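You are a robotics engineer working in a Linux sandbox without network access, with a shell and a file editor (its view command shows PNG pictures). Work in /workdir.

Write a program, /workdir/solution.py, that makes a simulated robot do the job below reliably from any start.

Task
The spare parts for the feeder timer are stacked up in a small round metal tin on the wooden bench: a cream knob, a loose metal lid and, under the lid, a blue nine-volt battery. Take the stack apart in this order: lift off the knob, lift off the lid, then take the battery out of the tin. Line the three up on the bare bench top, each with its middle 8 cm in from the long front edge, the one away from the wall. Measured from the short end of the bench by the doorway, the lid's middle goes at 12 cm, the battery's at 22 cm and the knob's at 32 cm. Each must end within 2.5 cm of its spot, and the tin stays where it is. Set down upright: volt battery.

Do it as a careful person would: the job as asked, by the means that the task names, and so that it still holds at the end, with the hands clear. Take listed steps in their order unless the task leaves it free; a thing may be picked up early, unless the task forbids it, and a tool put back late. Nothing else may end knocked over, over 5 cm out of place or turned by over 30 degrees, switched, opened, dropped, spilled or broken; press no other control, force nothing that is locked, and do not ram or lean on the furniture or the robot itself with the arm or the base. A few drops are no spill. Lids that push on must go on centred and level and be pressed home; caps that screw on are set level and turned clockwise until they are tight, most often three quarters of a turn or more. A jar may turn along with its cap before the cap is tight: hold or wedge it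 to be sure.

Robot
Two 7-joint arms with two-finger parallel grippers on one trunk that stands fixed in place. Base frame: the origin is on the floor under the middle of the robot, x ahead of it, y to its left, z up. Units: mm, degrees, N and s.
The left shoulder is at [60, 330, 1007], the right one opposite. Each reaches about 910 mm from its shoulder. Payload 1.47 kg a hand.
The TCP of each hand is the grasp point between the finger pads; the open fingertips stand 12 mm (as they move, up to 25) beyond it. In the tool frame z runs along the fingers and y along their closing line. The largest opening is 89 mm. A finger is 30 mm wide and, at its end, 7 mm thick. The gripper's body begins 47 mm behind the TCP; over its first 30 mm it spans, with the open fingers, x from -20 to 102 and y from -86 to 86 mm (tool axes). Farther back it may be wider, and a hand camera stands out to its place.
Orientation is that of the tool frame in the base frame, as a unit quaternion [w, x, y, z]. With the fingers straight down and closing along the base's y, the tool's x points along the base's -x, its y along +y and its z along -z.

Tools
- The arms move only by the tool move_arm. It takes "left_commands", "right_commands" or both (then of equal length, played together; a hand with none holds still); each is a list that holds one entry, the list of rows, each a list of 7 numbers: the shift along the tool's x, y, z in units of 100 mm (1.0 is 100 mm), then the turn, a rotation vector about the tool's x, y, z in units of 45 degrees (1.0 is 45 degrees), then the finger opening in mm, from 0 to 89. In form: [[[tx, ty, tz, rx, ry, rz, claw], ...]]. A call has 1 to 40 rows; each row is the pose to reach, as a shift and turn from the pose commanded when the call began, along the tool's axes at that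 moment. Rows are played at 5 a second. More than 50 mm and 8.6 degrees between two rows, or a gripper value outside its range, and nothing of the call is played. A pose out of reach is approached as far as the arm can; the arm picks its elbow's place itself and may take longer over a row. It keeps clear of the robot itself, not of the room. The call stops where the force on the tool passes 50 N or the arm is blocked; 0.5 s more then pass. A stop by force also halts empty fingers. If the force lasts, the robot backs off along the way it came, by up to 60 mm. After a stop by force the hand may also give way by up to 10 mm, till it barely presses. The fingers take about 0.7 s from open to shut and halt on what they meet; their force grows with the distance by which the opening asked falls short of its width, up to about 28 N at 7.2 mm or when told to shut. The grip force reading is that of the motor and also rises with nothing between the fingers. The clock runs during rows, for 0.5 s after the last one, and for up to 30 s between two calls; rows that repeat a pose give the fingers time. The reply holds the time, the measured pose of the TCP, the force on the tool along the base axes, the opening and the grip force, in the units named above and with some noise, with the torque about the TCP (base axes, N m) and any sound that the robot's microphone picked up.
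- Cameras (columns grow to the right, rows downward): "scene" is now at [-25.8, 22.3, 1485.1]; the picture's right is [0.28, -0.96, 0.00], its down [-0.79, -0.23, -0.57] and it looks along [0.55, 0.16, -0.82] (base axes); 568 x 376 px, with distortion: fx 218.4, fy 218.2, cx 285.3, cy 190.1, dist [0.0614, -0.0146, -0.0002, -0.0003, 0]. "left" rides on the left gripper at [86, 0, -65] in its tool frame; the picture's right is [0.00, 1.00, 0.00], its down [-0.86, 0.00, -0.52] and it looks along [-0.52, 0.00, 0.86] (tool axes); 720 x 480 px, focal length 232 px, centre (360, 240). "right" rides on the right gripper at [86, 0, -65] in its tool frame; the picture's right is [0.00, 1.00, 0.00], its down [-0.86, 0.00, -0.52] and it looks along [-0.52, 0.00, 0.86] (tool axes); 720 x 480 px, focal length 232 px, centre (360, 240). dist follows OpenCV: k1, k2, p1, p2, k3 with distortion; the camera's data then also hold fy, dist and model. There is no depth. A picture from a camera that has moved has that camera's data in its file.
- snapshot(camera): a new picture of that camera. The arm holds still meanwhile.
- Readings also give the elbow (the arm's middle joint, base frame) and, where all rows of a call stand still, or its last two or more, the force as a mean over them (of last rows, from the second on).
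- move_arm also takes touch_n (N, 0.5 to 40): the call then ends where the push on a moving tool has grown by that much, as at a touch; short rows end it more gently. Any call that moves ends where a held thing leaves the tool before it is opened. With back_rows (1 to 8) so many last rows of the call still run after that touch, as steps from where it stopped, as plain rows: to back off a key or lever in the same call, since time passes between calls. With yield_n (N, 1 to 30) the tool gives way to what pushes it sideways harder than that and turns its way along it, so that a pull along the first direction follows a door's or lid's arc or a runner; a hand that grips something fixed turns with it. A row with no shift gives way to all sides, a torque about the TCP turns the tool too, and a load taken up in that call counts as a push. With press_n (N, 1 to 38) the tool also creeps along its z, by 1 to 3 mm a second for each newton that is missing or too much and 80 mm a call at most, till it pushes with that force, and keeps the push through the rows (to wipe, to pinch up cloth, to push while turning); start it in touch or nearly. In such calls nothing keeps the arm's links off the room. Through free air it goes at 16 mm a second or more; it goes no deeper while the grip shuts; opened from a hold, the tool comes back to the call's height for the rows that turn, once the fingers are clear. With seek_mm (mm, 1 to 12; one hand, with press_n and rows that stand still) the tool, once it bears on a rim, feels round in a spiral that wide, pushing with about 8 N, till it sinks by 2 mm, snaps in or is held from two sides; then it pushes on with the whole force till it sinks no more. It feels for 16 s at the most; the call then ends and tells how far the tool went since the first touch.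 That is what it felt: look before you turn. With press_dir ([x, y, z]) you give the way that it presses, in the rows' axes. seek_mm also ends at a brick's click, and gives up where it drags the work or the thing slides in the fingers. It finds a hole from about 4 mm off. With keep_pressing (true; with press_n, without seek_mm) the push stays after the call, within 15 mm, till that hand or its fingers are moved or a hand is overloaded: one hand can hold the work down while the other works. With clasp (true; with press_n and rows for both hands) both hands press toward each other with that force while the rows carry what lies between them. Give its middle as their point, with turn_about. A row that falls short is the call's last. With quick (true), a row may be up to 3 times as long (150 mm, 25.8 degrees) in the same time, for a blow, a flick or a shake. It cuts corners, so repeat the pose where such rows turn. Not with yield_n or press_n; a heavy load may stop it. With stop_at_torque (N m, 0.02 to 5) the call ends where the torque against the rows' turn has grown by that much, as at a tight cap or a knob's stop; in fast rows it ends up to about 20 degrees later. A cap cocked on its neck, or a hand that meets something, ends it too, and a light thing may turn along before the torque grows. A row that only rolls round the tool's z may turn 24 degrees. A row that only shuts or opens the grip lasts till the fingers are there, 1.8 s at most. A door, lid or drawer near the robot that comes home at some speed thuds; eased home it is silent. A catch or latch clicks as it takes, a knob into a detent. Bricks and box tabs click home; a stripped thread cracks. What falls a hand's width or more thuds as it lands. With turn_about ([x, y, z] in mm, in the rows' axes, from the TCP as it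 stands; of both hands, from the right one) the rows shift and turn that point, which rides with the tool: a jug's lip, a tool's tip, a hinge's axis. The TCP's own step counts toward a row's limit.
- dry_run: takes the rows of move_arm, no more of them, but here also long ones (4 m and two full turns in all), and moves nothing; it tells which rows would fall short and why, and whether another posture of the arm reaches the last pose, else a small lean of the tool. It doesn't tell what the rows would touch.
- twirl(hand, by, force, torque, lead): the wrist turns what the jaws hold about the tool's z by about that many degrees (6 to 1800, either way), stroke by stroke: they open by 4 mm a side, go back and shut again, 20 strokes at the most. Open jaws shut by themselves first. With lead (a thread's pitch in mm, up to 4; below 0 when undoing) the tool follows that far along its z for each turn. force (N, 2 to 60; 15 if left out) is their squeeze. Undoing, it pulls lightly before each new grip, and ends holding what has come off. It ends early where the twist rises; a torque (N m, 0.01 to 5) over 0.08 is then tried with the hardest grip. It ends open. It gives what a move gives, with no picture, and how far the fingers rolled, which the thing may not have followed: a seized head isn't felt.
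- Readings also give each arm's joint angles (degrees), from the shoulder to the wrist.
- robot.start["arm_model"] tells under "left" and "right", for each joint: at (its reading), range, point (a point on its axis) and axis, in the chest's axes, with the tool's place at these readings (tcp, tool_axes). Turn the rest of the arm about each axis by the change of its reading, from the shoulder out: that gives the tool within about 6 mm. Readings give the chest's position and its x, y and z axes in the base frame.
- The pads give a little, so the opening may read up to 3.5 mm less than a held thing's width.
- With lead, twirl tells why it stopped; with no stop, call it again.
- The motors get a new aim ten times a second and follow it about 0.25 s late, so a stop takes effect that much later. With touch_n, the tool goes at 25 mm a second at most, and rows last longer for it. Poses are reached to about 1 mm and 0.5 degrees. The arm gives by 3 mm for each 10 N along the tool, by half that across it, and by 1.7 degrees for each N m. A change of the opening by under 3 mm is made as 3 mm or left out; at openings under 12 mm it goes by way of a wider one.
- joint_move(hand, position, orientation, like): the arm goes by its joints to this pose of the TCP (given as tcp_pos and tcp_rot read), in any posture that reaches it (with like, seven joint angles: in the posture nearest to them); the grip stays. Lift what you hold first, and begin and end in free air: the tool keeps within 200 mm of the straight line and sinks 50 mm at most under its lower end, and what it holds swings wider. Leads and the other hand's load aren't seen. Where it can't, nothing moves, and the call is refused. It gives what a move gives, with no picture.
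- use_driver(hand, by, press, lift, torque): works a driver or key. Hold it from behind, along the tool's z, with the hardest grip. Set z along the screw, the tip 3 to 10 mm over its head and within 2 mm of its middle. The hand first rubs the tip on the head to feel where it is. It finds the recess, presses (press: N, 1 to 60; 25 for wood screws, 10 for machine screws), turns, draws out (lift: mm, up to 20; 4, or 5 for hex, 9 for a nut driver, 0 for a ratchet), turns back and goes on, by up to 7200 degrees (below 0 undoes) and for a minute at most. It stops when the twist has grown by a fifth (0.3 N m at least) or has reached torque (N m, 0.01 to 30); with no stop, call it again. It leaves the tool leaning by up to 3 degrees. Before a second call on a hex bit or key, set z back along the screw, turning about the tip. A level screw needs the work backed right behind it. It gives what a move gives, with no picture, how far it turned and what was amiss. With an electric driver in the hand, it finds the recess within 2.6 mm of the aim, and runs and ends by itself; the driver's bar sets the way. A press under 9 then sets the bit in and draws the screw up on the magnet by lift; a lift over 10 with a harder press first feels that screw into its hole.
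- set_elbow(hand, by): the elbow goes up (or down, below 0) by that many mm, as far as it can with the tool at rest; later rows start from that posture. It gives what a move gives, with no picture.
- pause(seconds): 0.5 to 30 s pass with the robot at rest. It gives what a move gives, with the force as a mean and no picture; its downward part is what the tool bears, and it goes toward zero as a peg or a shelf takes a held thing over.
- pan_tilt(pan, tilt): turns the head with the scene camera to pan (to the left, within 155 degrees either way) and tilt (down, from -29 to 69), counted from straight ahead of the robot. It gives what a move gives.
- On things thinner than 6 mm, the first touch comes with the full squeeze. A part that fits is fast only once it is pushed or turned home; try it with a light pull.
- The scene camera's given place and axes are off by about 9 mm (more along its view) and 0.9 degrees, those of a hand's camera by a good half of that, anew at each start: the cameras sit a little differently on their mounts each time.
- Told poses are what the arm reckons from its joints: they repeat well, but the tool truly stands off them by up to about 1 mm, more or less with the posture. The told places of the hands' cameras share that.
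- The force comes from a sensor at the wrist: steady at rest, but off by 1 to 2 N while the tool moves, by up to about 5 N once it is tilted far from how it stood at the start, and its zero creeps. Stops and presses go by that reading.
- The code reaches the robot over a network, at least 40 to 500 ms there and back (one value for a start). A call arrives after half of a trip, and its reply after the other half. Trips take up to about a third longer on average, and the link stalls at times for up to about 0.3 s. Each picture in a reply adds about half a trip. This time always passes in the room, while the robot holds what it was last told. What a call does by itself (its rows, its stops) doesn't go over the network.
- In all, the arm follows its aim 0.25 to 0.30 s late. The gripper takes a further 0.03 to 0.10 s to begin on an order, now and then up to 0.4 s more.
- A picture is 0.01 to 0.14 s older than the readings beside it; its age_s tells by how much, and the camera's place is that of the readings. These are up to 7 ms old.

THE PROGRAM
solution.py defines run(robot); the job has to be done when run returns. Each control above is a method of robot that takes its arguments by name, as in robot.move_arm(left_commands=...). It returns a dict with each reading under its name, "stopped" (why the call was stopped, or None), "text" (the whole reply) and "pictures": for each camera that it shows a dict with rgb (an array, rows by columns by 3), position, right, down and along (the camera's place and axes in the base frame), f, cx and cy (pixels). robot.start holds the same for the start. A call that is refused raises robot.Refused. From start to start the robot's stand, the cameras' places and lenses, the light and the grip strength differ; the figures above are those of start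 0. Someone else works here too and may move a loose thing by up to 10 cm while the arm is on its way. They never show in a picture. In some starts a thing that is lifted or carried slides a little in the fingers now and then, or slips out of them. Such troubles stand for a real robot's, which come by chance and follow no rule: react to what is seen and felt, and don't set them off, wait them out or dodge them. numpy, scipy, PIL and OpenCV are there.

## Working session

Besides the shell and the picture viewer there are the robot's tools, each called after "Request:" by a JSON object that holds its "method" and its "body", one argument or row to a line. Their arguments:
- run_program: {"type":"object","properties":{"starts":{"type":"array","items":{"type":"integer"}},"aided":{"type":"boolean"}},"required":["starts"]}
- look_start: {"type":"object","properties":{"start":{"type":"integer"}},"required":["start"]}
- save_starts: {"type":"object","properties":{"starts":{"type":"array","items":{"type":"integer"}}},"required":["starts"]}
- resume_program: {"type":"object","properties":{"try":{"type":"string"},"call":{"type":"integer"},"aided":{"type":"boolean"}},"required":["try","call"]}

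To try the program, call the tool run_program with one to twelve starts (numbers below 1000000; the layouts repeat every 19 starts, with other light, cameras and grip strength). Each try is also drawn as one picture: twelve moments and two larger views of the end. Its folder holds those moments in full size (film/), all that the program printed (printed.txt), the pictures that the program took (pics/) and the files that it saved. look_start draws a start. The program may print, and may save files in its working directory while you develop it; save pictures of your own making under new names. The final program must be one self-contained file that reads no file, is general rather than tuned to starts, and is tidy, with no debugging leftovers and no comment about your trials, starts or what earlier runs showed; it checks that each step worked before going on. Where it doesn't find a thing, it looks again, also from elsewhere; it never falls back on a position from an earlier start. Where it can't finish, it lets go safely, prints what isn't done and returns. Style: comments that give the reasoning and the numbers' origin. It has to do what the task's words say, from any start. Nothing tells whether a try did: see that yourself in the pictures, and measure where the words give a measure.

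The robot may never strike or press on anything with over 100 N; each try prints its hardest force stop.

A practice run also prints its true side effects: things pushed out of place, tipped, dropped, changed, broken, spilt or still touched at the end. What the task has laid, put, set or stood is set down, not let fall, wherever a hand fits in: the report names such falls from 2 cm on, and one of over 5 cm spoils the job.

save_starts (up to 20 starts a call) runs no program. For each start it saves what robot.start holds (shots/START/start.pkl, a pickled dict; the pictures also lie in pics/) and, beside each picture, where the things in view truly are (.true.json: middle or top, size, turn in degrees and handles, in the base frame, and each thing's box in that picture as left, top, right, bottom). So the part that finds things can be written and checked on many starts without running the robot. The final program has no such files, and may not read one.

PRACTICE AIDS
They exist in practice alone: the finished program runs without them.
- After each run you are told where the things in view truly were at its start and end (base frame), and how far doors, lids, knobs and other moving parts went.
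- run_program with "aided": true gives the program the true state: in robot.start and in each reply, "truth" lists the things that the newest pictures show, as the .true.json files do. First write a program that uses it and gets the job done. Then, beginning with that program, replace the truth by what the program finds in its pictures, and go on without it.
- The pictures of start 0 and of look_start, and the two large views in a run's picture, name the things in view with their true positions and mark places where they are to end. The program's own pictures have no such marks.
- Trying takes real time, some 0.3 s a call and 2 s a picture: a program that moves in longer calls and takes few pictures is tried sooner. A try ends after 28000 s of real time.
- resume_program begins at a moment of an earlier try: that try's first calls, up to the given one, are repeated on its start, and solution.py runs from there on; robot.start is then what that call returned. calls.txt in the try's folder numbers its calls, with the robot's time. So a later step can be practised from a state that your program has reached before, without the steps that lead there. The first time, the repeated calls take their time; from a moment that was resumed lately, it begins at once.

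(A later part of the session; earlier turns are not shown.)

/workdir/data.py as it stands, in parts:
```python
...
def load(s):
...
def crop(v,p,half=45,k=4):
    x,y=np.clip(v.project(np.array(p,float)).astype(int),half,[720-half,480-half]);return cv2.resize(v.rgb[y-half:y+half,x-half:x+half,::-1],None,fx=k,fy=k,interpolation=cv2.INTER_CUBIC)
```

View /workdir/v/s56.png

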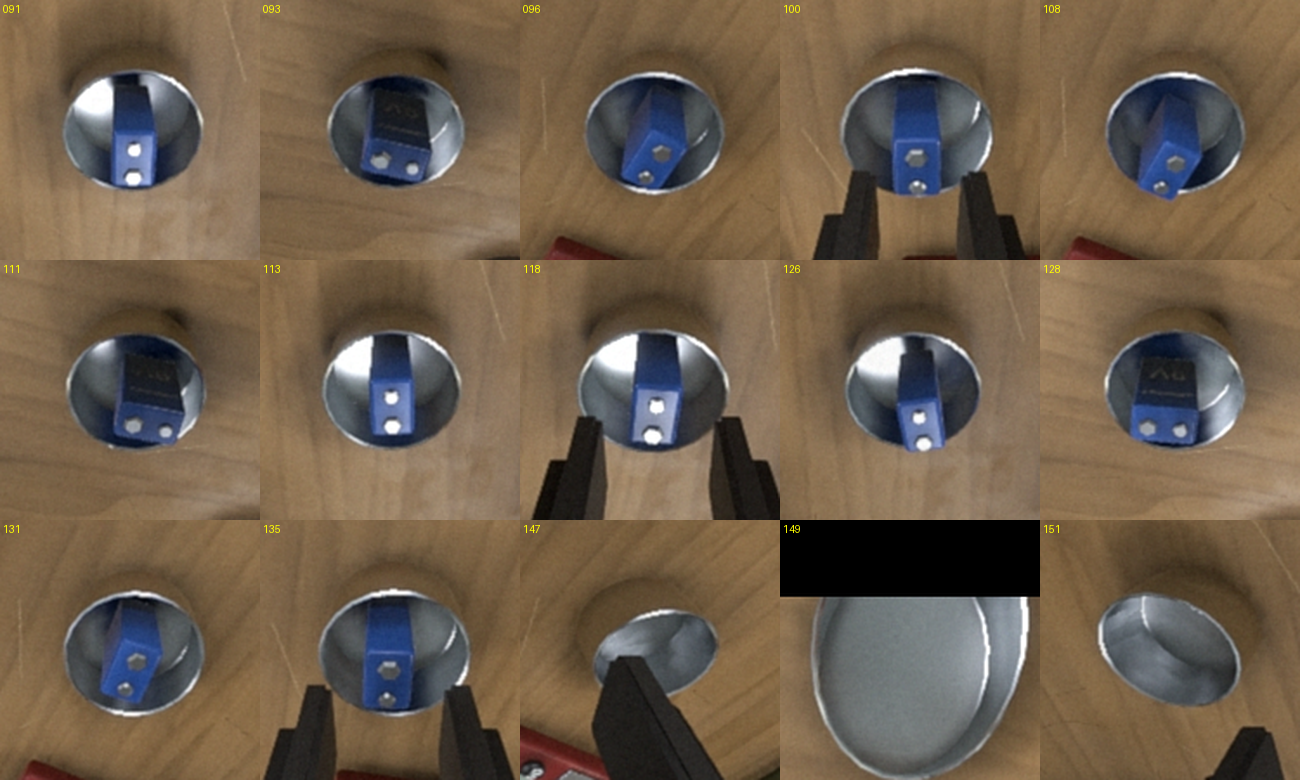

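Request:
{"method": "run_program", "body": {
  "starts": [1207,5318,20931,77442,130553,264164,391875,508286,745697,983108]
}}

```text
start 1207: the program ran to its end; ended at 208 s after 112 calls; force stops 0; side effects: none; picture: runs/022_start1207/film.png
truly, at the start (base frame, mm): cream guitar knob middle [587.0, 21.0, 939.0], turned 45.0 degrees; split shot tin lid middle [587.0, 21.0, 925.0], turned 45.0 degrees; blue nine volt battery middle [587.0, 21.0, 906.0], turned 45.0 degrees; split shot tin middle [587.0, 21.0, 895.0], turned 45.0 degrees; grain scale tare button middle [464.0, -120.0, 902.0], slid to -0.0 (shut 0.0, open 3.0); grain scale power button middle [516.0, -68.0, 902.0], slid to -0.0 (shut 0.0, open 3.0); grain scale middle [523.0, -127.0, 889.0], turned -135.0 degrees; feeder run time dial middle [623.0, -192.0, 915.0], turned to 0.0 degrees (shut 0.0, open 180.0); feeder spinner plate middle [700.0, -219.0, 997.0], turned to 0.0 degrees (shut 0.0, open 360.0); red memory card middle [678.0, 175.0, 881.0], turned -125.0 degrees; game feeder timer test button middle [678.0, -141.0, 910.0], slid to -0.0 (shut 0.0, open 3.0); game feeder timer middle [700.0, -219.0, 930.0], turned -135.0 degrees; blue memory card middle [730.0, 213.0, 881.0], turned -145.0 degrees
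truly, at the end (base frame, mm): cream guitar knob middle [566.0, 170.0, 887.0], turned 45.0 degrees; split shot tin lid middle [425.0, 28.0, 886.0], turned 45.0 degrees; blue nine volt battery middle [497.0, 100.0, 902.0], turned -45.0 degrees; split shot tin middle [587.0, 22.0, 895.0], turned 45.0 degrees; grain scale power button middle [516.0, -68.0, 902.0], slid to -0.0 (shut 0.0, open 3.0); red memory card middle [678.0, 175.0, 881.0], turned -125.0 degrees; grain scale tare button middle [464.0, -120.0, 902.0], slid to -0.0 (shut 0.0, open 3.0); grain scale middle [523.0, -127.0, 889.0], turned -135.0 degrees; card viewer erase button middle [753.0, 88.0, 908.0], slid to -0.0 (shut 0.0, open 3.0); blue memory card middle [730.0, 213.0, 881.0], turned -145.0 degrees; card viewer next button middle [785.0, 120.0, 908.0], slid to -0.0 (shut 0.0, open 3.0); game feeder timer test button middle [678.0, -141.0, 910.0], slid to -0.0 (shut 0.0, open 3.0); card viewer middle [806.0, 99.0, 898.0], turned -135.0 degrees; feeder run time dial middle [623.0, -192.0, 915.0], turned to 0.0 degrees (shut 0.0, open 180.0); card viewer power button middle [817.0, 152.0, 908.0], slid to -0.0 (shut 0.0, open 3.0); feeder spinner plate middle [700.0, -219.0, 997.0], turned to 0.0 degrees (shut 0.0, open 360.0)
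truly, parts that move: grain scale tare button slides from 0 (shut) to 3 (open) mm: -0 at the start, -0 to -0 on the way, -0 at the end; grain scale power button slides from 0 (shut) to 3 (open) mm: -0 at the start, -0 to -0 on the way, -0 at the end; feeder run time dial turns from 0 (shut) to 180 (open) degrees: 0 at the start, 0 to 0 on the way, 0 at the end; feeder spinner plate turns from 0 (shut) to 360 (open) degrees: 0 at the start, 0 to 0 on the way, 0 at the end; game feeder timer test button slides from 0 (shut) to 3 (open) mm: -0 at the start, -0 to -0 on the way, -0 at the end; card viewer erase button slides from 0 (shut) to 3 (open) mm: -0 at the start, -0 to -0 on the way, -0 at the end; card viewer next button slides from 0 (shut) to 3 (open) mm: -0 at the start, -0 to -0 on the way, -0 at the end; card viewer power button slides from 0 (shut) to 3 (open) mm: -0 at the start, -0 to -0 on the way, -0 at the end

start 5318: the program ran to its end; ended at 184 s after 93 calls; force stops 0; side effects: none; picture: runs/022_start5318/film.png
truly, at the start (base frame, mm): cream guitar knob middle [587.0, 21.0, 939.0], turned 45.0 degrees; archery bench top [1075.0, 339.0, 880.0], turned 45.0 degrees; split shot tin lid middle [587.0, 21.0, 925.0], turned 45.0 degrees; split shot tin middle [587.0, 21.0, 895.0], turned 45.0 degrees; grain scale tare button middle [464.0, -120.0, 902.0], slid to -0.0 (shut 0.0, open 3.0); grain scale power button middle [516.0, -68.0, 902.0], slid to -0.0 (shut 0.0, open 3.0); grain scale middle [523.0, -127.0, 889.0], turned -135.0 degrees; feeder run time dial middle [623.0, -192.0, 915.0], turned to 0.0 degrees (shut 0.0, open 180.0); feeder spinner plate middle [700.0, -219.0, 997.0], turned to 0.0 degrees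 (shut 0.0, open 360.0); game feeder timer test button middle [678.0, -141.0, 910.0], slid to -0.0 (shut 0.0, open 3.0); game feeder timer middle [700.0, -219.0, 930.0], turned -135.0 degrees
truly, at the end (base frame, mm): cream guitar knob middle [571.0, 169.0, 887.0], turned 44.0 degrees; split shot tin lid middle [428.0, 29.0, 886.0], turned 45.0 degrees; blue nine volt battery middle [499.0, 99.0, 902.0], turned 45.0 degrees; split shot tin middle [587.0, 21.0, 895.0], turned 45.0 degrees; grain scale power button middle [516.0, -68.0, 902.0], slid to -0.0 (shut 0.0, open 3.0); red memory card middle [678.0, 175.0, 881.0], turned -125.0 degrees; grain scale tare button middle [464.0, -120.0, 902.0], slid to -0.0 (shut 0.0, open 3.0); grain scale middle [523.0, -127.0, 889.0], turned -135.0 degrees; card viewer erase button middle [753.0, 88.0, 908.0], slid to -0.0 (shut 0.0, open 3.0); blue memory card middle [730.0, 213.0, 881.0], turned -145.0 degrees; card viewer next button middle [785.0, 120.0, 908.0], slid to -0.0 (shut 0.0, open 3.0); game feeder timer test button middle [678.0, -141.0, 910.0], slid to -0.0 (shut 0.0, open 3.0); card viewer middle [806.0, 99.0, 898.0], turned -135.0 degrees; feeder run time dial middle [623.0, -192.0, 915.0], turned to 0.0 degrees (shut 0.0, open 180.0); card viewer power button middle [817.0, 152.0, 908.0], slid to -0.0 (shut 0.0, open 3.0); feeder spinner plate middle [700.0, -219.0, 997.0], turned to 0.0 degrees (shut 0.0, open 360.0)
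truly, parts that move: grain scale tare button slides from 0 (shut) to 3 (open) mm: -0 at the start, -0 to -0 on the way, -0 at the end; grain scale power button slides from 0 (shut) to 3 (open) mm: -0 at the start, -0 to -0 on the way, -0 at the end; feeder run time dial turns from 0 (shut) to 180 (open) degrees: 0 at the start, 0 to 0 on the way, 0 at the end; feeder spinner plate turns from 0 (shut) to 360 (open) degrees: 0 at the start, 0 to 0 on the way, 0 at the end; game feeder timer test button slides from 0 (shut) to 3 (open) mm: -0 at the start, -0 to -0 on the way, -0 at the end; card viewer erase button slides from 0 (shut) to 3 (open) mm: -0 at the start, -0 to -0 on the way, -0 at the end; card viewer next button slides from 0 (shut) to 3 (open) mm: -0 at the start, -0 to -0 on the way, -0 at the end; box call paddle turns from 0 (shut) to 46 (open) degrees: 0 at the start, 0 to 0 on the way, 0 at the end

start 20931: the program ran to its end; ended at 209 s after 93 calls; force stops 0; side effects: none; picture: runs/022_start20931/film.png
truly, at the start (base frame, mm): cream guitar knob middle [658.0, 21.0, 939.0], turned 45.0 degrees; archery bench top [1146.0, 339.0, 880.0], turned 45.0 degrees; split shot tin lid middle [658.0, 21.0, 925.0], turned 45.0 degrees; blue nine volt battery middle [658.0, 21.0, 906.0], turned 45.0 degrees; split shot tin middle [658.0, 21.0, 895.0], turned 45.0 degrees; grain scale tare button middle [535.0, -120.0, 902.0], slid to -0.0 (shut 0.0, open 3.0); grain scale power button middle [587.0, -68.0, 902.0], slid to -0.0 (shut 0.0, open 3.0); grain scale middle [594.0, -127.0, 889.0], turned -135.0 degrees; feeder run time dial middle [694.0, -192.0, 915.0], turned to 0.0 degrees (shut 0.0, open 180.0); feeder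 spinner plate middle [771.0, -219.0, 997.0], turned to 0.0 degrees (shut 0.0, open 360.0); game feeder timer test button middle [749.0, -141.0, 910.0], slid to -0.0 (shut 0.0, open 3.0)
truly, at the end (base frame, mm): cream guitar knob middle [638.0, 170.0, 887.0], turned 42.0 degrees; split shot tin lid middle [498.0, 28.0, 886.0], turned 45.0 degrees; blue nine volt battery middle [568.0, 99.0, 902.0], turned 45.0 degrees; split shot tin middle [658.0, 21.0, 895.0], turned 45.0 degrees; grain scale power button middle [587.0, -68.0, 902.0], slid to -0.0 (shut 0.0, open 3.0); red memory card middle [749.0, 175.0, 881.0], turned -125.0 degrees; grain scale tare button middle [535.0, -120.0, 902.0], slid to -0.0 (shut 0.0, open 3.0); grain scale middle [594.0, -127.0, 889.0], turned -135.0 degrees; card viewer erase button middle [824.0, 88.0, 908.0], slid to -0.0 (shut 0.0, open 3.0); blue memory card middle [801.0, 213.0, 881.0], turned -145.0 degrees; card viewer next button middle [856.0, 120.0, 908.0], slid to -0.0 (shut 0.0, open 3.0); game feeder timer test button middle [749.0, -141.0, 910.0], slid to -0.0 (shut 0.0, open 3.0); card viewer middle [877.0, 99.0, 898.0], turned -135.0 degrees; feeder run time dial middle [694.0, -192.0, 915.0], turned to 0.0 degrees (shut 0.0, open 180.0); card viewer power button middle [887.0, 152.0, 908.0], slid to -0.0 (shut 0.0, open 3.0); feeder spinner plate middle [771.0, -219.0, 997.0], turned to 0.0 degrees (shut 0.0, open 360.0)
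truly, parts that move: grain scale tare button slides from 0 (shut) to 3 (open) mm: -0 at the start, -0 to -0 on the way, -0 at the end; grain scale power button slides from 0 (shut) to 3 (open) mm: -0 at the start, -0 to -0 on the way, -0 at the end; feeder run time dial turns from 0 (shut) to 180 (open) degrees: 0 at the start, 0 to 0 on the way, 0 at the end; feeder spinner plate turns from 0 (shut) to 360 (open) degrees: 0 at the start, 0 to 0 on the way, 0 at the end; game feeder timer test button slides from 0 (shut) to 3 (open) mm: -0 at the start, -0 to -0 on the way, -0 at the end; card viewer erase button slides from 0 (shut) to 3 (open) mm: -0 at the start, -0 to -0 on the way, -0 at the end; card viewer next button slides from 0 (shut) to 3 (open) mm: -0 at the start, -0 to -0 on the way, -0 at the end; card viewer power button slides from 0 (shut) to 3 (open) mm: -0 at the start, -0 to -0 on the way, -0 at the end

start 77442: the program ran to its end; ended at 186 s after 93 calls; force stops 0; side effects: none; picture: runs/022_start77442/film.png
truly, at the start (base frame, mm): cream guitar knob middle [587.0, 21.0, 939.0], turned 45.0 degrees; archery bench top [1075.0, 339.0, 880.0], turned 45.0 degrees; split shot tin lid middle [587.0, 21.0, 925.0], turned 45.0 degrees; blue nine volt battery middle [587.0, 21.0, 906.0], turned 45.0 degrees; split shot tin middle [587.0, 21.0, 895.0], turned 45.0 degrees; grain scale tare button middle [464.0, -120.0, 902.0], slid to -0.0 (shut 0.0, open 3.0); grain scale power button middle [516.0, -68.0, 902.0], slid to -0.0 (shut 0.0, open 3.0); grain scale middle [523.0, -127.0, 889.0], turned -135.0 degrees; red memory card middle [678.0, 175.0, 881.0], turned -125.0 degrees; feeder run time dial middle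 [623.0, -192.0, 915.0], turned to 0.0 degrees (shut 0.0, open 180.0); feeder spinner plate middle [700.0, -219.0, 997.0], turned to 0.0 degrees (shut 0.0, open 360.0); blue memory card middle [730.0, 213.0, 881.0], turned -145.0 degrees; game feeder timer test button middle [678.0, -141.0, 910.0], slid to -0.0 (shut 0.0, open 3.0); game feeder timer middle [700.0, -219.0, 930.0], turned -135.0 degrees; card viewer erase button middle [753.0, 88.0, 908.0], slid to -0.0 (shut 0.0, open 3.0)
truly, at the end (base frame, mm): cream guitar knob middle [568.0, 170.0, 887.0], turned 41.0 degrees; split shot tin lid middle [426.0, 28.0, 886.0], turned 46.0 degrees; blue nine volt battery middle [497.0, 99.0, 902.0], turned 45.0 degrees; split shot tin middle [587.0, 21.0, 895.0], turned 45.0 degrees; grain scale power button middle [516.0, -68.0, 902.0], slid to -0.0 (shut 0.0, open 3.0); red memory card middle [678.0, 175.0, 881.0], turned -125.0 degrees; grain scale tare button middle [464.0, -120.0, 902.0], slid to -0.0 (shut 0.0, open 3.0); grain scale middle [523.0, -127.0, 889.0], turned -135.0 degrees; card viewer erase button middle [753.0, 88.0, 908.0], slid to -0.0 (shut 0.0, open 3.0); blue memory card middle [730.0, 213.0, 881.0], turned -145.0 degrees; card viewer next button middle [785.0, 120.0, 908.0], slid to -0.0 (shut 0.0, open 3.0); game feeder timer test button middle [678.0, -141.0, 910.0], slid to -0.0 (shut 0.0, open 3.0); card viewer middle [806.0, 99.0, 898.0], turned -135.0 degrees; feeder run time dial middle [623.0, -192.0, 915.0], turned to 0.0 degrees (shut 0.0, open 180.0); card viewer power button middle [817.0, 152.0, 908.0], slid to -0.0 (shut 0.0, open 3.0); feeder spinner plate middle [700.0, -219.0, 997.0], turned to 0.0 degrees (shut 0.0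, open 360.0)
truly, parts that move: grain scale tare button slides from 0 (shut) to 3 (open) mm: -0 at the start, -0 to -0 on the way, -0 at the end; grain scale power button slides from 0 (shut) to 3 (open) mm: -0 at the start, -0 to -0 on the way, -0 at the end; feeder run time dial turns from 0 (shut) to 180 (open) degrees: 0 at the start, 0 to 0 on the way, 0 at the end; feeder spinner plate turns from 0 (shut) to 360 (open) degrees: 0 at the start, 0 to 0 on the way, 0 at the end; game feeder timer test button slides from 0 (shut) to 3 (open) mm: -0 at the start, -0 to -0 on the way, -0 at the end; card viewer erase button slides from 0 (shut) to 3 (open) mm: -0 at the start, -0 to -0 on the way, -0 at the end; fan light switch turns from 0 (shut) to 50 (open) degrees: -0 at the start, -0 to -0 on the way, -0 at the end; card viewer next button slides from 0 (shut) to 3 (open) mm: -0 at the start, -0 to -0 on the way, -0 at the end

start 130553: the program ran to its end; ended at 174 s after 93 calls; force stops 0; side effects: none; picture: runs/022_start130553/film.png
truly, at the start (base frame, mm): cream guitar knob middle [658.0, 21.0, 939.0], turned 45.0 degrees; archery bench top [1146.0, 339.0, 880.0], turned 45.0 degrees; split shot tin lid middle [658.0, 21.0, 925.0], turned 45.0 degrees; blue nine volt battery middle [658.0, 21.0, 906.0], turned 45.0 degrees; split shot tin middle [658.0, 21.0, 895.0], turned 45.0 degrees; grain scale tare button middle [535.0, -120.0, 902.0], slid to -0.0 (shut 0.0, open 3.0); grain scale power button middle [587.0, -68.0, 902.0], slid to -0.0 (shut 0.0, open 3.0); grain scale middle [594.0, -127.0, 889.0], turned -135.0 degrees; feeder run time dial middle [694.0, -192.0, 915.0], turned to 0.0 degrees (shut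 0.0, open 180.0)
truly, at the end (base frame, mm): cream guitar knob middle [638.0, 171.0, 887.0], turned 44.0 degrees; archery bench top [1146.0, 339.0, 880.0], turned 45.0 degrees; split shot tin lid middle [496.0, 27.0, 886.0], turned 46.0 degrees; blue nine volt battery middle [566.0, 99.0, 902.0], turned 45.0 degrees; split shot tin middle [657.0, 22.0, 895.0], turned 45.0 degrees; grain scale power button middle [587.0, -68.0, 902.0], slid to -0.0 (shut 0.0, open 3.0); red memory card middle [749.0, 175.0, 881.0], turned -125.0 degrees; grain scale tare button middle [535.0, -120.0, 902.0], slid to -0.0 (shut 0.0, open 3.0); grain scale middle [594.0, -127.0, 889.0], turned -135.0 degrees; blue memory card middle [801.0, 213.0, 881.0], turned -145.0 degrees; game feeder timer test button middle [749.0, -141.0, 910.0], slid to -0.0 (shut 0.0, open 3.0); card viewer middle [877.0, 99.0, 898.0], turned -135.0 degrees; feeder run time dial middle [694.0, -192.0, 915.0], turned to 0.0 degrees (shut 0.0, open 180.0); feeder spinner plate middle [771.0, -219.0, 997.0], turned to 0.0 degrees (shut 0.0, open 360.0); game feeder timer middle [771.0, -219.0, 930.0], turned -135.0 degrees; box call paddle middle [917.0, 365.0, 919.0], turned to 0.0 degrees (shut 0.0, open 46.0)
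truly, parts that move: grain scale tare button slides from 0 (shut) to 3 (open) mm: -0 at the start, -0 to -0 on the way, -0 at the end; grain scale power button slides from 0 (shut) to 3 (open) mm: -0 at the start, -0 to -0 on the way, -0 at the end; feeder run time dial turns from 0 (shut) to 180 (open) degrees: 0 at the start, 0 to 0 on the way, 0 at the end; game feeder timer test button slides from 0 (shut) to 3 (open) mm: -0 at the start, -0 to -0 on the way, -0 at the end; card viewer erase button slides from 0 (shut) to 3 (open) mm: -0 at the start, -0 to -0 on the way, -0 at the end; card viewer next button slides from 0 (shut) to 3 (open) mm: -0 at the start, -0 to -0 on the way, -0 at the end; feeder spinner plate turns from 0 (shut) to 360 (open) degrees: 0 at the start, 0 to 0 on the way, 0 at the end; card viewer power button slides from 0 (shut) to 3 (open) mm: -0 at the start, -0 to -0 on the way, -0 at the end

start 264164: the program ran to its end; ended at 182 s after 93 calls; force stops 0; side effects: none; picture: runs/022_start264164/film.png
truly, at the start (base frame, mm): cream guitar knob middle [622.0, -14.0, 939.0], turned 45.0 degrees; archery bench top [1110.0, 304.0, 880.0], turned 45.0 degrees; split shot tin lid middle [622.0, -14.0, 925.0], turned 45.0 degrees; split shot tin middle [622.0, -14.0, 895.0], turned 45.0 degrees; grain scale tare button middle [499.0, -156.0, 902.0], slid to -0.0 (shut 0.0, open 3.0); grain scale power button middle [552.0, -103.0, 902.0], slid to -0.0 (shut 0.0, open 3.0); grain scale middle [559.0, -163.0, 889.0], turned -135.0 degrees; feeder run time dial middle [659.0, -228.0, 915.0], turned to 0.0 degrees (shut 0.0, open 180.0); feeder spinner plate middle [735.0, -255.0, 997.0], turned to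 0.0 degrees (shut 0.0, open 360.0); game feeder timer test button middle [713.0, -176.0, 910.0], slid to -0.0 (shut 0.0, open 3.0); game feeder timer middle [735.0, -255.0, 930.0], turned -135.0 degrees
truly, at the end (base frame, mm): cream guitar knob middle [603.0, 135.0, 887.0], turned 45.0 degrees; archery bench top [1110.0, 304.0, 880.0], turned 45.0 degrees; split shot tin lid middle [462.0, -7.0, 886.0], turned 45.0 degrees; blue nine volt battery middle [533.0, 64.0, 902.0], turned 45.0 degrees; split shot tin middle [622.0, -14.0, 895.0], turned 45.0 degrees; grain scale power button middle [552.0, -103.0, 902.0], slid to -0.0 (shut 0.0, open 3.0); red memory card middle [713.0, 139.0, 881.0], turned -125.0 degrees; grain scale tare button middle [499.0, -156.0, 902.0], slid to -0.0 (shut 0.0, open 3.0); grain scale middle [559.0, -163.0, 889.0], turned -135.0 degrees; blue memory card middle [766.0, 178.0, 881.0], turned -145.0 degrees; game feeder timer test button middle [713.0, -176.0, 910.0], slid to -0.0 (shut 0.0, open 3.0); card viewer middle [841.0, 63.0, 898.0], turned -135.0 degrees; feeder run time dial middle [659.0, -228.0, 915.0], turned to 0.0 degrees (shut 0.0, open 180.0); feeder spinner plate middle [735.0, -255.0, 997.0], turned to 0.0 degrees (shut 0.0, open 360.0); game feeder timer middle [735.0, -255.0, 930.0], turned -135.0 degrees; fan light switch middle [644.0, -605.0, 1195.0], turned to -0.0 degrees (shut 0.0, open 50.0)
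truly, parts that move: grain scale tare button slides from 0 (shut) to 3 (open) mm: -0 at the start, -0 to -0 on the way, -0 at the end; grain scale power button slides from 0 (shut) to 3 (open) mm: -0 at the start, -0 to -0 on the way, -0 at the end; feeder run time dial turns from 0 (shut) to 180 (open) degrees: 0 at the start, 0 to 0 on the way, 0 at the end; feeder spinner plate turns from 0 (shut) to 360 (open) degrees: 0 at the start, 0 to 0 on the way, 0 at the end; game feeder timer test button slides from 0 (shut) to 3 (open) mm: -0 at the start, -0 to -0 on the way, -0 at the end; fan light switch turns from 0 (shut) to 50 (open) degrees: -0 at the start, -0 to -0 on the way, -0 at the end; fan wall switch turns from 0 (shut) to 50 (open) degrees: 50 at the start, 50 to 50 on the way, 50 at the end; card viewer erase button slides from 0 (shut) to 3 (open) mm: -0 at the start, -0 to -0 on the way, -0 at the end

start 391875: the program ran to its end; ended at 208 s after 93 calls; force stops 0; side effects: none; picture: runs/022_start391875/film.png
truly, at the start (base frame, mm): cream guitar knob middle [658.0, 21.0, 939.0], turned 45.0 degrees; archery bench top [1146.0, 339.0, 880.0], turned 45.0 degrees; split shot tin lid middle [658.0, 21.0, 925.0], turned 45.0 degrees; split shot tin middle [658.0, 21.0, 895.0], turned 45.0 degrees; grain scale tare button middle [535.0, -120.0, 902.0], slid to -0.0 (shut 0.0, open 3.0); grain scale power button middle [587.0, -68.0, 902.0], slid to -0.0 (shut 0.0, open 3.0); grain scale middle [594.0, -127.0, 889.0], turned -135.0 degrees; feeder run time dial middle [694.0, -192.0, 915.0], turned to 0.0 degrees (shut 0.0, open 180.0); feeder spinner plate middle [771.0, -219.0, 997.0], turned to 0.0 degrees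 (shut 0.0, open 360.0); game feeder timer test button middle [749.0, -141.0, 910.0], slid to -0.0 (shut 0.0, open 3.0)
truly, at the end (base frame, mm): cream guitar knob middle [638.0, 170.0, 887.0], turned 44.0 degrees; split shot tin lid middle [497.0, 27.0, 886.0], turned 46.0 degrees; blue nine volt battery middle [568.0, 99.0, 902.0], turned 45.0 degrees; split shot tin middle [659.0, 20.0, 895.0], turned 45.0 degrees; grain scale power button middle [587.0, -68.0, 902.0], slid to -0.0 (shut 0.0, open 3.0); red memory card middle [748.0, 175.0, 881.0], turned -125.0 degrees; grain scale tare button middle [535.0, -120.0, 902.0], slid to -0.0 (shut 0.0, open 3.0); grain scale middle [594.0, -127.0, 889.0], turned -135.0 degrees; card viewer erase button middle [824.0, 88.0, 908.0], slid to -0.0 (shut 0.0, open 3.0); blue memory card middle [801.0, 213.0, 881.0], turned -145.0 degrees; game feeder timer test button middle [749.0, -141.0, 910.0], slid to -0.0 (shut 0.0, open 3.0); card viewer middle [877.0, 99.0, 898.0], turned -135.0 degrees; feeder run time dial middle [694.0, -192.0, 915.0], turned to 0.0 degrees (shut 0.0, open 180.0); feeder spinner plate middle [771.0, -219.0, 997.0], turned to 0.0 degrees (shut 0.0, open 360.0); game feeder timer middle [771.0, -219.0, 930.0], turned -135.0 degrees; fan light switch middle [680.0, -570.0, 1195.0], turned to -0.0 degrees (shut 0.0, open 50.0)
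truly, parts that move: grain scale tare button slides from 0 (shut) to 3 (open) mm: -0 at the start, -0 to -0 on the way, -0 at the end; grain scale power button slides from 0 (shut) to 3 (open) mm: -0 at the start, -0 to -0 on the way, -0 at the end; feeder run time dial turns from 0 (shut) to 180 (open) degrees: 0 at the start, 0 to 0 on the way, 0 at the end; feeder spinner plate turns from 0 (shut) to 360 (open) degrees: 0 at the start, 0 to 0 on the way, 0 at the end; game feeder timer test button slides from 0 (shut) to 3 (open) mm: -0 at the start, -0 to -0 on the way, -0 at the end; card viewer erase button slides from 0 (shut) to 3 (open) mm: -0 at the start, -0 to -0 on the way, -0 at the end; card viewer next button slides from 0 (shut) to 3 (open) mm: -0 at the start, -0 to -0 on the way, -0 at the end; card viewer power button slides from 0 (shut) to 3 (open) mm: -0 at the start, -0 to -0 on the way, -0 at the end

start 508286: the program ran to its end; ended at 175 s after 93 calls; force stops 0; side effects: none; picture: runs/022_start508286/film.png
truly, at the start (base frame, mm): cream guitar knob middle [587.0, 21.0, 939.0], turned 45.0 degrees; archery bench top [1075.0, 339.0, 880.0], turned 45.0 degrees; split shot tin lid middle [587.0, 21.0, 925.0], turned 45.0 degrees; blue nine volt battery middle [587.0, 21.0, 906.0], turned 45.0 degrees; split shot tin middle [587.0, 21.0, 895.0], turned 45.0 degrees; grain scale tare button middle [464.0, -120.0, 902.0], slid to -0.0 (shut 0.0, open 3.0); grain scale power button middle [516.0, -68.0, 902.0], slid to -0.0 (shut 0.0, open 3.0); grain scale middle [523.0, -127.0, 889.0], turned -135.0 degrees; feeder run time dial middle [623.0, -192.0, 915.0], turned to 0.0 degrees (shut 0.0, open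 180.0); feeder spinner plate middle [700.0, -219.0, 997.0], turned to 0.0 degrees (shut 0.0, open 360.0); game feeder timer test button middle [678.0, -141.0, 910.0], slid to -0.0 (shut 0.0, open 3.0); game feeder timer middle [700.0, -219.0, 930.0], turned -135.0 degrees
truly, at the end (base frame, mm): cream guitar knob middle [569.0, 169.0, 887.0], turned 45.0 degrees; archery bench top [1075.0, 339.0, 880.0], turned 45.0 degrees; split shot tin lid middle [428.0, 28.0, 886.0], turned 49.0 degrees; blue nine volt battery middle [498.0, 98.0, 902.0], turned 45.0 degrees; split shot tin middle [587.0, 21.0, 895.0], turned 45.0 degrees; grain scale power button middle [516.0, -68.0, 902.0], slid to -0.0 (shut 0.0, open 3.0); red memory card middle [678.0, 175.0, 881.0], turned -125.0 degrees; grain scale tare button middle [464.0, -120.0, 902.0], slid to -0.0 (shut 0.0, open 3.0); grain scale middle [523.0, -127.0, 889.0], turned -135.0 degrees; card viewer erase button middle [753.0, 88.0, 908.0], slid to -0.0 (shut 0.0, open 3.0); blue memory card middle [730.0, 213.0, 881.0], turned -145.0 degrees; card viewer next button middle [785.0, 120.0, 908.0], slid to -0.0 (shut 0.0, open 3.0); game feeder timer test button middle [678.0, -141.0, 910.0], slid to -0.0 (shut 0.0, open 3.0); card viewer middle [806.0, 99.0, 898.0], turned -135.0 degrees; feeder run time dial middle [623.0, -192.0, 915.0], turned to 0.0 degrees (shut 0.0, open 180.0); card viewer power button middle [817.0, 152.0, 908.0], slid to -0.0 (shut 0.0, open 3.0)
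truly, parts that move: grain scale tare button slides from 0 (shut) to 3 (open) mm: -0 at the start, -0 to -0 on the way, -0 at the end; grain scale power button slides from 0 (shut) to 3 (open) mm: -0 at the start, -0 to -0 on the way, -0 at the end; feeder run time dial turns from 0 (shut) to 180 (open) degrees: 0 at the start, 0 to 0 on the way, 0 at the end; feeder spinner plate turns from 0 (shut) to 360 (open) degrees: 0 at the start, 0 to 0 on the way, 0 at the end; game feeder timer test button slides from 0 (shut) to 3 (open) mm: -0 at the start, -0 to -0 on the way, -0 at the end; card viewer erase button slides from 0 (shut) to 3 (open) mm: -0 at the start, -0 to -0 on the way, -0 at the end; card viewer next button slides from 0 (shut) to 3 (open) mm: -0 at the start, -0 to -0 on the way, -0 at the end; box call paddle turns from 0 (shut) to 46 (open) degrees: 0 at the start, 0 to 0 on the way, 0 at the end

start 745697: the program ran to its end; ended at 201 s after 93 calls; force stops 0; side effects: none; picture: runs/022_start745697/film.png
truly, at the start (base frame, mm): cream guitar knob middle [658.0, 21.0, 939.0], turned 45.0 degrees; archery bench top [1146.0, 339.0, 880.0], turned 45.0 degrees; split shot tin lid middle [658.0, 21.0, 925.0], turned 45.0 degrees; blue nine volt battery middle [658.0, 21.0, 906.0], turned 45.0 degrees; split shot tin middle [658.0, 21.0, 895.0], turned 45.0 degrees; grain scale tare button middle [535.0, -120.0, 902.0], slid to -0.0 (shut 0.0, open 3.0); grain scale power button middle [587.0, -68.0, 902.0], slid to -0.0 (shut 0.0, open 3.0); grain scale middle [594.0, -127.0, 889.0], turned -135.0 degrees; feeder run time dial middle [694.0, -192.0, 915.0], turned to 0.0 degrees (shut 0.0, open 180.0);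 feeder spinner plate middle [771.0, -219.0, 997.0], turned to 0.0 degrees (shut 0.0, open 360.0); game feeder timer test button middle [749.0, -141.0, 910.0], slid to -0.0 (shut 0.0, open 3.0)
truly, at the end (base frame, mm): cream guitar knob middle [640.0, 169.0, 887.0], turned 45.0 degrees; split shot tin lid middle [498.0, 29.0, 886.0], turned 46.0 degrees; blue nine volt battery middle [569.0, 99.0, 902.0], turned 45.0 degrees; split shot tin middle [658.0, 21.0, 895.0], turned 45.0 degrees; grain scale power button middle [587.0, -68.0, 902.0], slid to -0.0 (shut 0.0, open 3.0); red memory card middle [749.0, 175.0, 881.0], turned -125.0 degrees; grain scale tare button middle [535.0, -120.0, 902.0], slid to -0.0 (shut 0.0, open 3.0); grain scale middle [594.0, -127.0, 889.0], turned -135.0 degrees; card viewer erase button middle [824.0, 88.0, 908.0], slid to -0.0 (shut 0.0, open 3.0); blue memory card middle [801.0, 213.0, 881.0], turned -145.0 degrees; game feeder timer test button middle [749.0, -141.0, 910.0], slid to -0.0 (shut 0.0, open 3.0); card viewer middle [877.0, 99.0, 898.0], turned -135.0 degrees; feeder run time dial middle [694.0, -192.0, 915.0], turned to 0.0 degrees (shut 0.0, open 180.0); feeder spinner plate middle [771.0, -219.0, 997.0], turned to 0.0 degrees (shut 0.0, open 360.0); game feeder timer middle [771.0, -219.0, 930.0], turned -135.0 degrees; box call paddle middle [917.0, 365.0, 919.0], turned to 0.0 degrees (shut 0.0, open 46.0)
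truly, parts that move: grain scale tare button slides from 0 (shut) to 3 (open) mm: -0 at the start, -0 to -0 on the way, -0 at the end; grain scale power button slides from 0 (shut) to 3 (open) mm: -0 at the start, -0 to -0 on the way, -0 at the end; feeder run time dial turns from 0 (shut) to 180 (open) degrees: 0 at the start, 0 to 0 on the way, 0 at the end; feeder spinner plate turns from 0 (shut) to 360 (open) degrees: 0 at the start, 0 to 0 on the way, 0 at the end; game feeder timer test button slides from 0 (shut) to 3 (open) mm: -0 at the start, -0 to -0 on the way, -0 at the end; card viewer erase button slides from 0 (shut) to 3 (open) mm: -0 at the start, -0 to -0 on the way, -0 at the end; card viewer next button slides from 0 (shut) to 3 (open) mm: -0 at the start, -0 to -0 on the way, -0 at the end; card viewer power button slides from 0 (shut) to 3 (open) mm: -0 at the start, -0 to -0 on the way, -0 at the end

start 983108: the program ran to its end; ended at 174 s after 93 calls; force stops 0; side effects: none; picture: runs/022_start983108/film.png
truly, at the start (base frame, mm): cream guitar knob middle [587.0, 21.0, 939.0], turned 45.0 degrees; archery bench top [1075.0, 339.0, 880.0], turned 45.0 degrees; split shot tin lid middle [587.0, 21.0, 925.0], turned 45.0 degrees; blue nine volt battery middle [587.0, 21.0, 906.0], turned 45.0 degrees; split shot tin middle [587.0, 21.0, 895.0], turned 45.0 degrees; grain scale tare button middle [464.0, -120.0, 902.0], slid to -0.0 (shut 0.0, open 3.0); grain scale power button middle [516.0, -68.0, 902.0], slid to -0.0 (shut 0.0, open 3.0); grain scale middle [523.0, -127.0, 889.0], turned -135.0 degrees; feeder run time dial middle [623.0, -192.0, 915.0], turned to 0.0 degrees (shut 0.0, open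 180.0); red memory card middle [678.0, 175.0, 881.0], turned -125.0 degrees; feeder spinner plate middle [700.0, -219.0, 997.0], turned to 0.0 degrees (shut 0.0, open 360.0); game feeder timer test button middle [678.0, -141.0, 910.0], slid to -0.0 (shut 0.0, open 3.0); blue memory card middle [730.0, 213.0, 881.0], turned -145.0 degrees; game feeder timer middle [700.0, -219.0, 930.0], turned -135.0 degrees; card viewer erase button middle [753.0, 88.0, 908.0], slid to -0.0 (shut 0.0, open 3.0); card viewer next button middle [785.0, 120.0, 908.0], slid to -0.0 (shut 0.0, open 3.0)
truly, at the end (base frame, mm): cream guitar knob middle [568.0, 171.0, 887.0], turned 44.0 degrees; split shot tin lid middle [426.0, 28.0, 886.0], turned 45.0 degrees; blue nine volt battery middle [497.0, 99.0, 902.0], turned 45.0 degrees; split shot tin middle [587.0, 21.0, 895.0], turned 45.0 degrees; grain scale power button middle [516.0, -68.0, 902.0], slid to -0.0 (shut 0.0, open 3.0); red memory card middle [678.0, 175.0, 881.0], turned -125.0 degrees; grain scale tare button middle [464.0, -120.0, 902.0], slid to -0.0 (shut 0.0, open 3.0); grain scale middle [523.0, -127.0, 889.0], turned -135.0 degrees; card viewer erase button middle [753.0, 88.0, 908.0], slid to -0.0 (shut 0.0, open 3.0); blue memory card middle [730.0, 213.0, 881.0], turned -145.0 degrees; card viewer next button middle [785.0, 120.0, 908.0], slid to -0.0 (shut 0.0, open 3.0); game feeder timer test button middle [678.0, -141.0, 910.0], slid to -0.0 (shut 0.0, open 3.0); card viewer middle [806.0, 99.0, 898.0], turned -135.0 degrees; feeder run time dial middle [623.0, -192.0, 915.0], turned to 0.0 degrees (shut 0.0, open 180.0); card viewer power button middle [817.0, 152.0, 908.0], slid to -0.0 (shut 0.0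, open 3.0); feeder spinner plate middle [700.0, -219.0, 997.0], turned to 0.0 degrees (shut 0.0, open 360.0)
truly, parts that move: grain scale tare button slides from 0 (shut) to 3 (open) mm: -0 at the start, -0 to -0 on the way, -0 at the end; grain scale power button slides from 0 (shut) to 3 (open) mm: -0 at the start, -0 to -0 on the way, -0 at the end; feeder run time dial turns from 0 (shut) to 180 (open) degrees: 0 at the start, 0 to 0 on the way, 0 at the end; feeder spinner plate turns from 0 (shut) to 360 (open) degrees: 0 at the start, 0 to 0 on the way, 0 at the end; game feeder timer test button slides from 0 (shut) to 3 (open) mm: -0 at the start, -0 to -0 on the way, -0 at the end; card viewer erase button slides from 0 (shut) to 3 (open) mm: -0 at the start, -0 to -0 on the way, -0 at the end; card viewer next button slides from 0 (shut) to 3 (open) mm: -0 at the start, -0 to -0 on the way, -0 at the end; card viewer power button slides from 0 (shut) to 3 (open) mm: -0 at the start, -0 to -0 on the way, -0 at the end
```

```bash
cd /workdir; md5sum solution.py runs/022_start1207/solution.py; cat runs/022_*/printed.txt; sed -n '76,112p' runs/022_start1207/calls.txt | tr '\n' ';'; python - <<'EOF'
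import glob,json,numpy as np
from PIL import Image,ImageDraw
fs=sorted(glob.glob('runs/022_start1207/pics/*_left.png'))[-12:]
W=Image.new('RGB',(4*300,3*300))
for k,f in enumerate(fs):
    c=json.load(open(f[:-3]+'json')); c=c if 'position' in c else c.get('camera',c)
    p=np.array([560,45,895])-np.array(c['position']); x,y,z=[p@np.array(c[a]) for a in('right','down','along')]
    u,v=360+232*x/z,240+232*y/z
    im=Image.open(f).crop((int(u-130),int(v-130),int(u+130),int(v+130))).resize((300,300),Image.LANCZOS)
    ImageDraw.Draw(im).text((3,3),f[-12:-9],fill='yellow'); W.paste(im,(k%4*300,k//4*300))
W.save('v/s1207.png')
EOF
```

```text
383e73a074227255a2e9a84a0ff507fd  solution.py
383e73a074227255a2e9a84a0ff507fd  runs/022_start1207/solution.py
76 141.2 s dry_run;77 141.2 s dry_run;78 143.6 s move_arm;79 143.7 s snapshot;80 146.2 s move_arm;81 147.6 s move_arm;82 149.2 s move_arm;83 152.9 s move_arm;84 154.5 s move_arm;85 155.5 s move_arm;86 158.3 s move_arm;87 158.4 s snapshot;88 162.2 s move_arm;89 162.3 s snapshot;90 165.9 s move_arm;91 166.0 s snapshot;92 172.9 s move_arm;93 176.9 s move_arm;94 176.9 s snapshot;95 178.6 s dry_run;96 178.7 s dry_run;97 180.1 s move_arm;98 180.1 s snapshot;99 182.2 s move_arm;100 183.8 s move_arm;101 185.2 s move_arm;102 189.9 s move_arm;103 192.7 s move_arm;104 193.8 s move_arm;105 195.2 s move_arm;106 196.6 s move_arm;107 200.0 s move_arm;108 200.1 s snapshot;109 203.7 s move_arm;110 203.8 s snapshot;111 207.4 s move_arm;112 207.5 s snapshot;
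```

View /workdir/v/s1207.png

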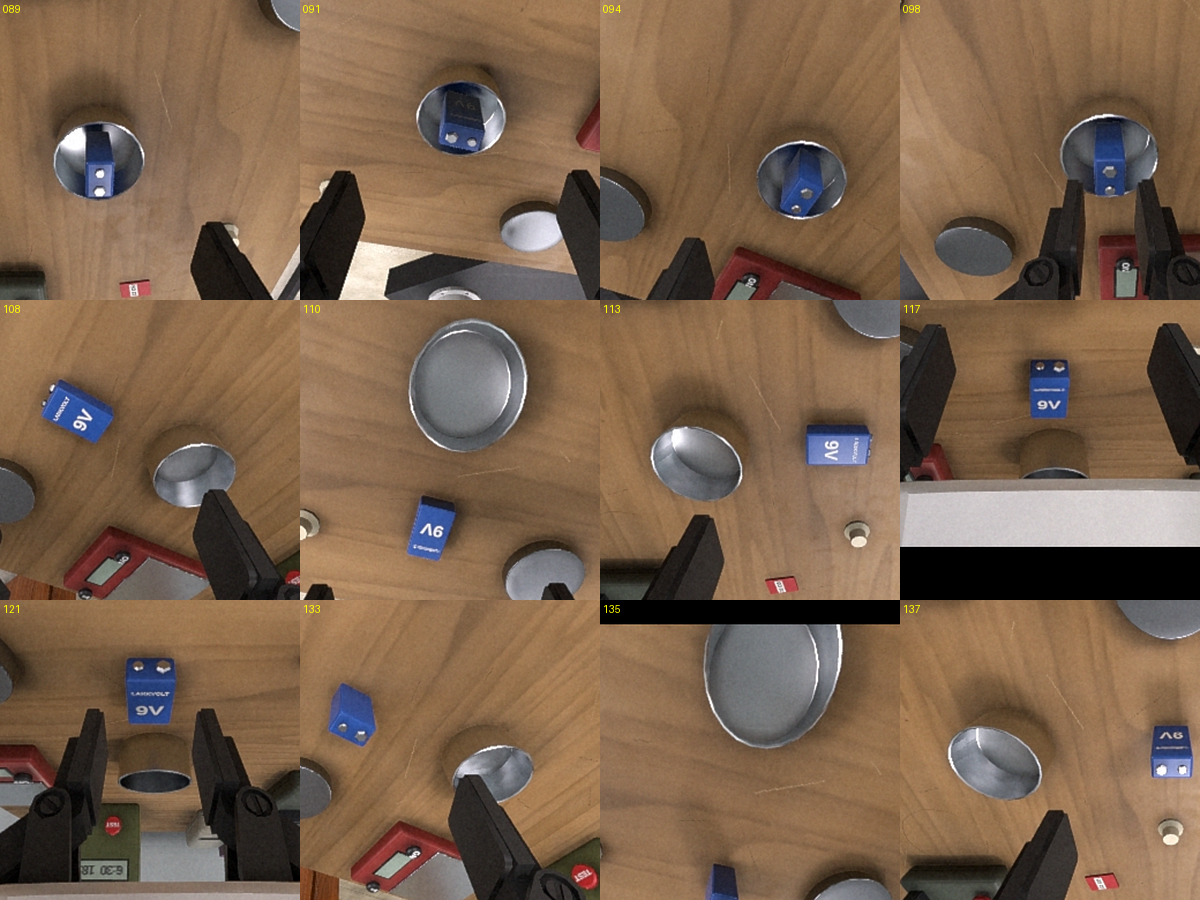

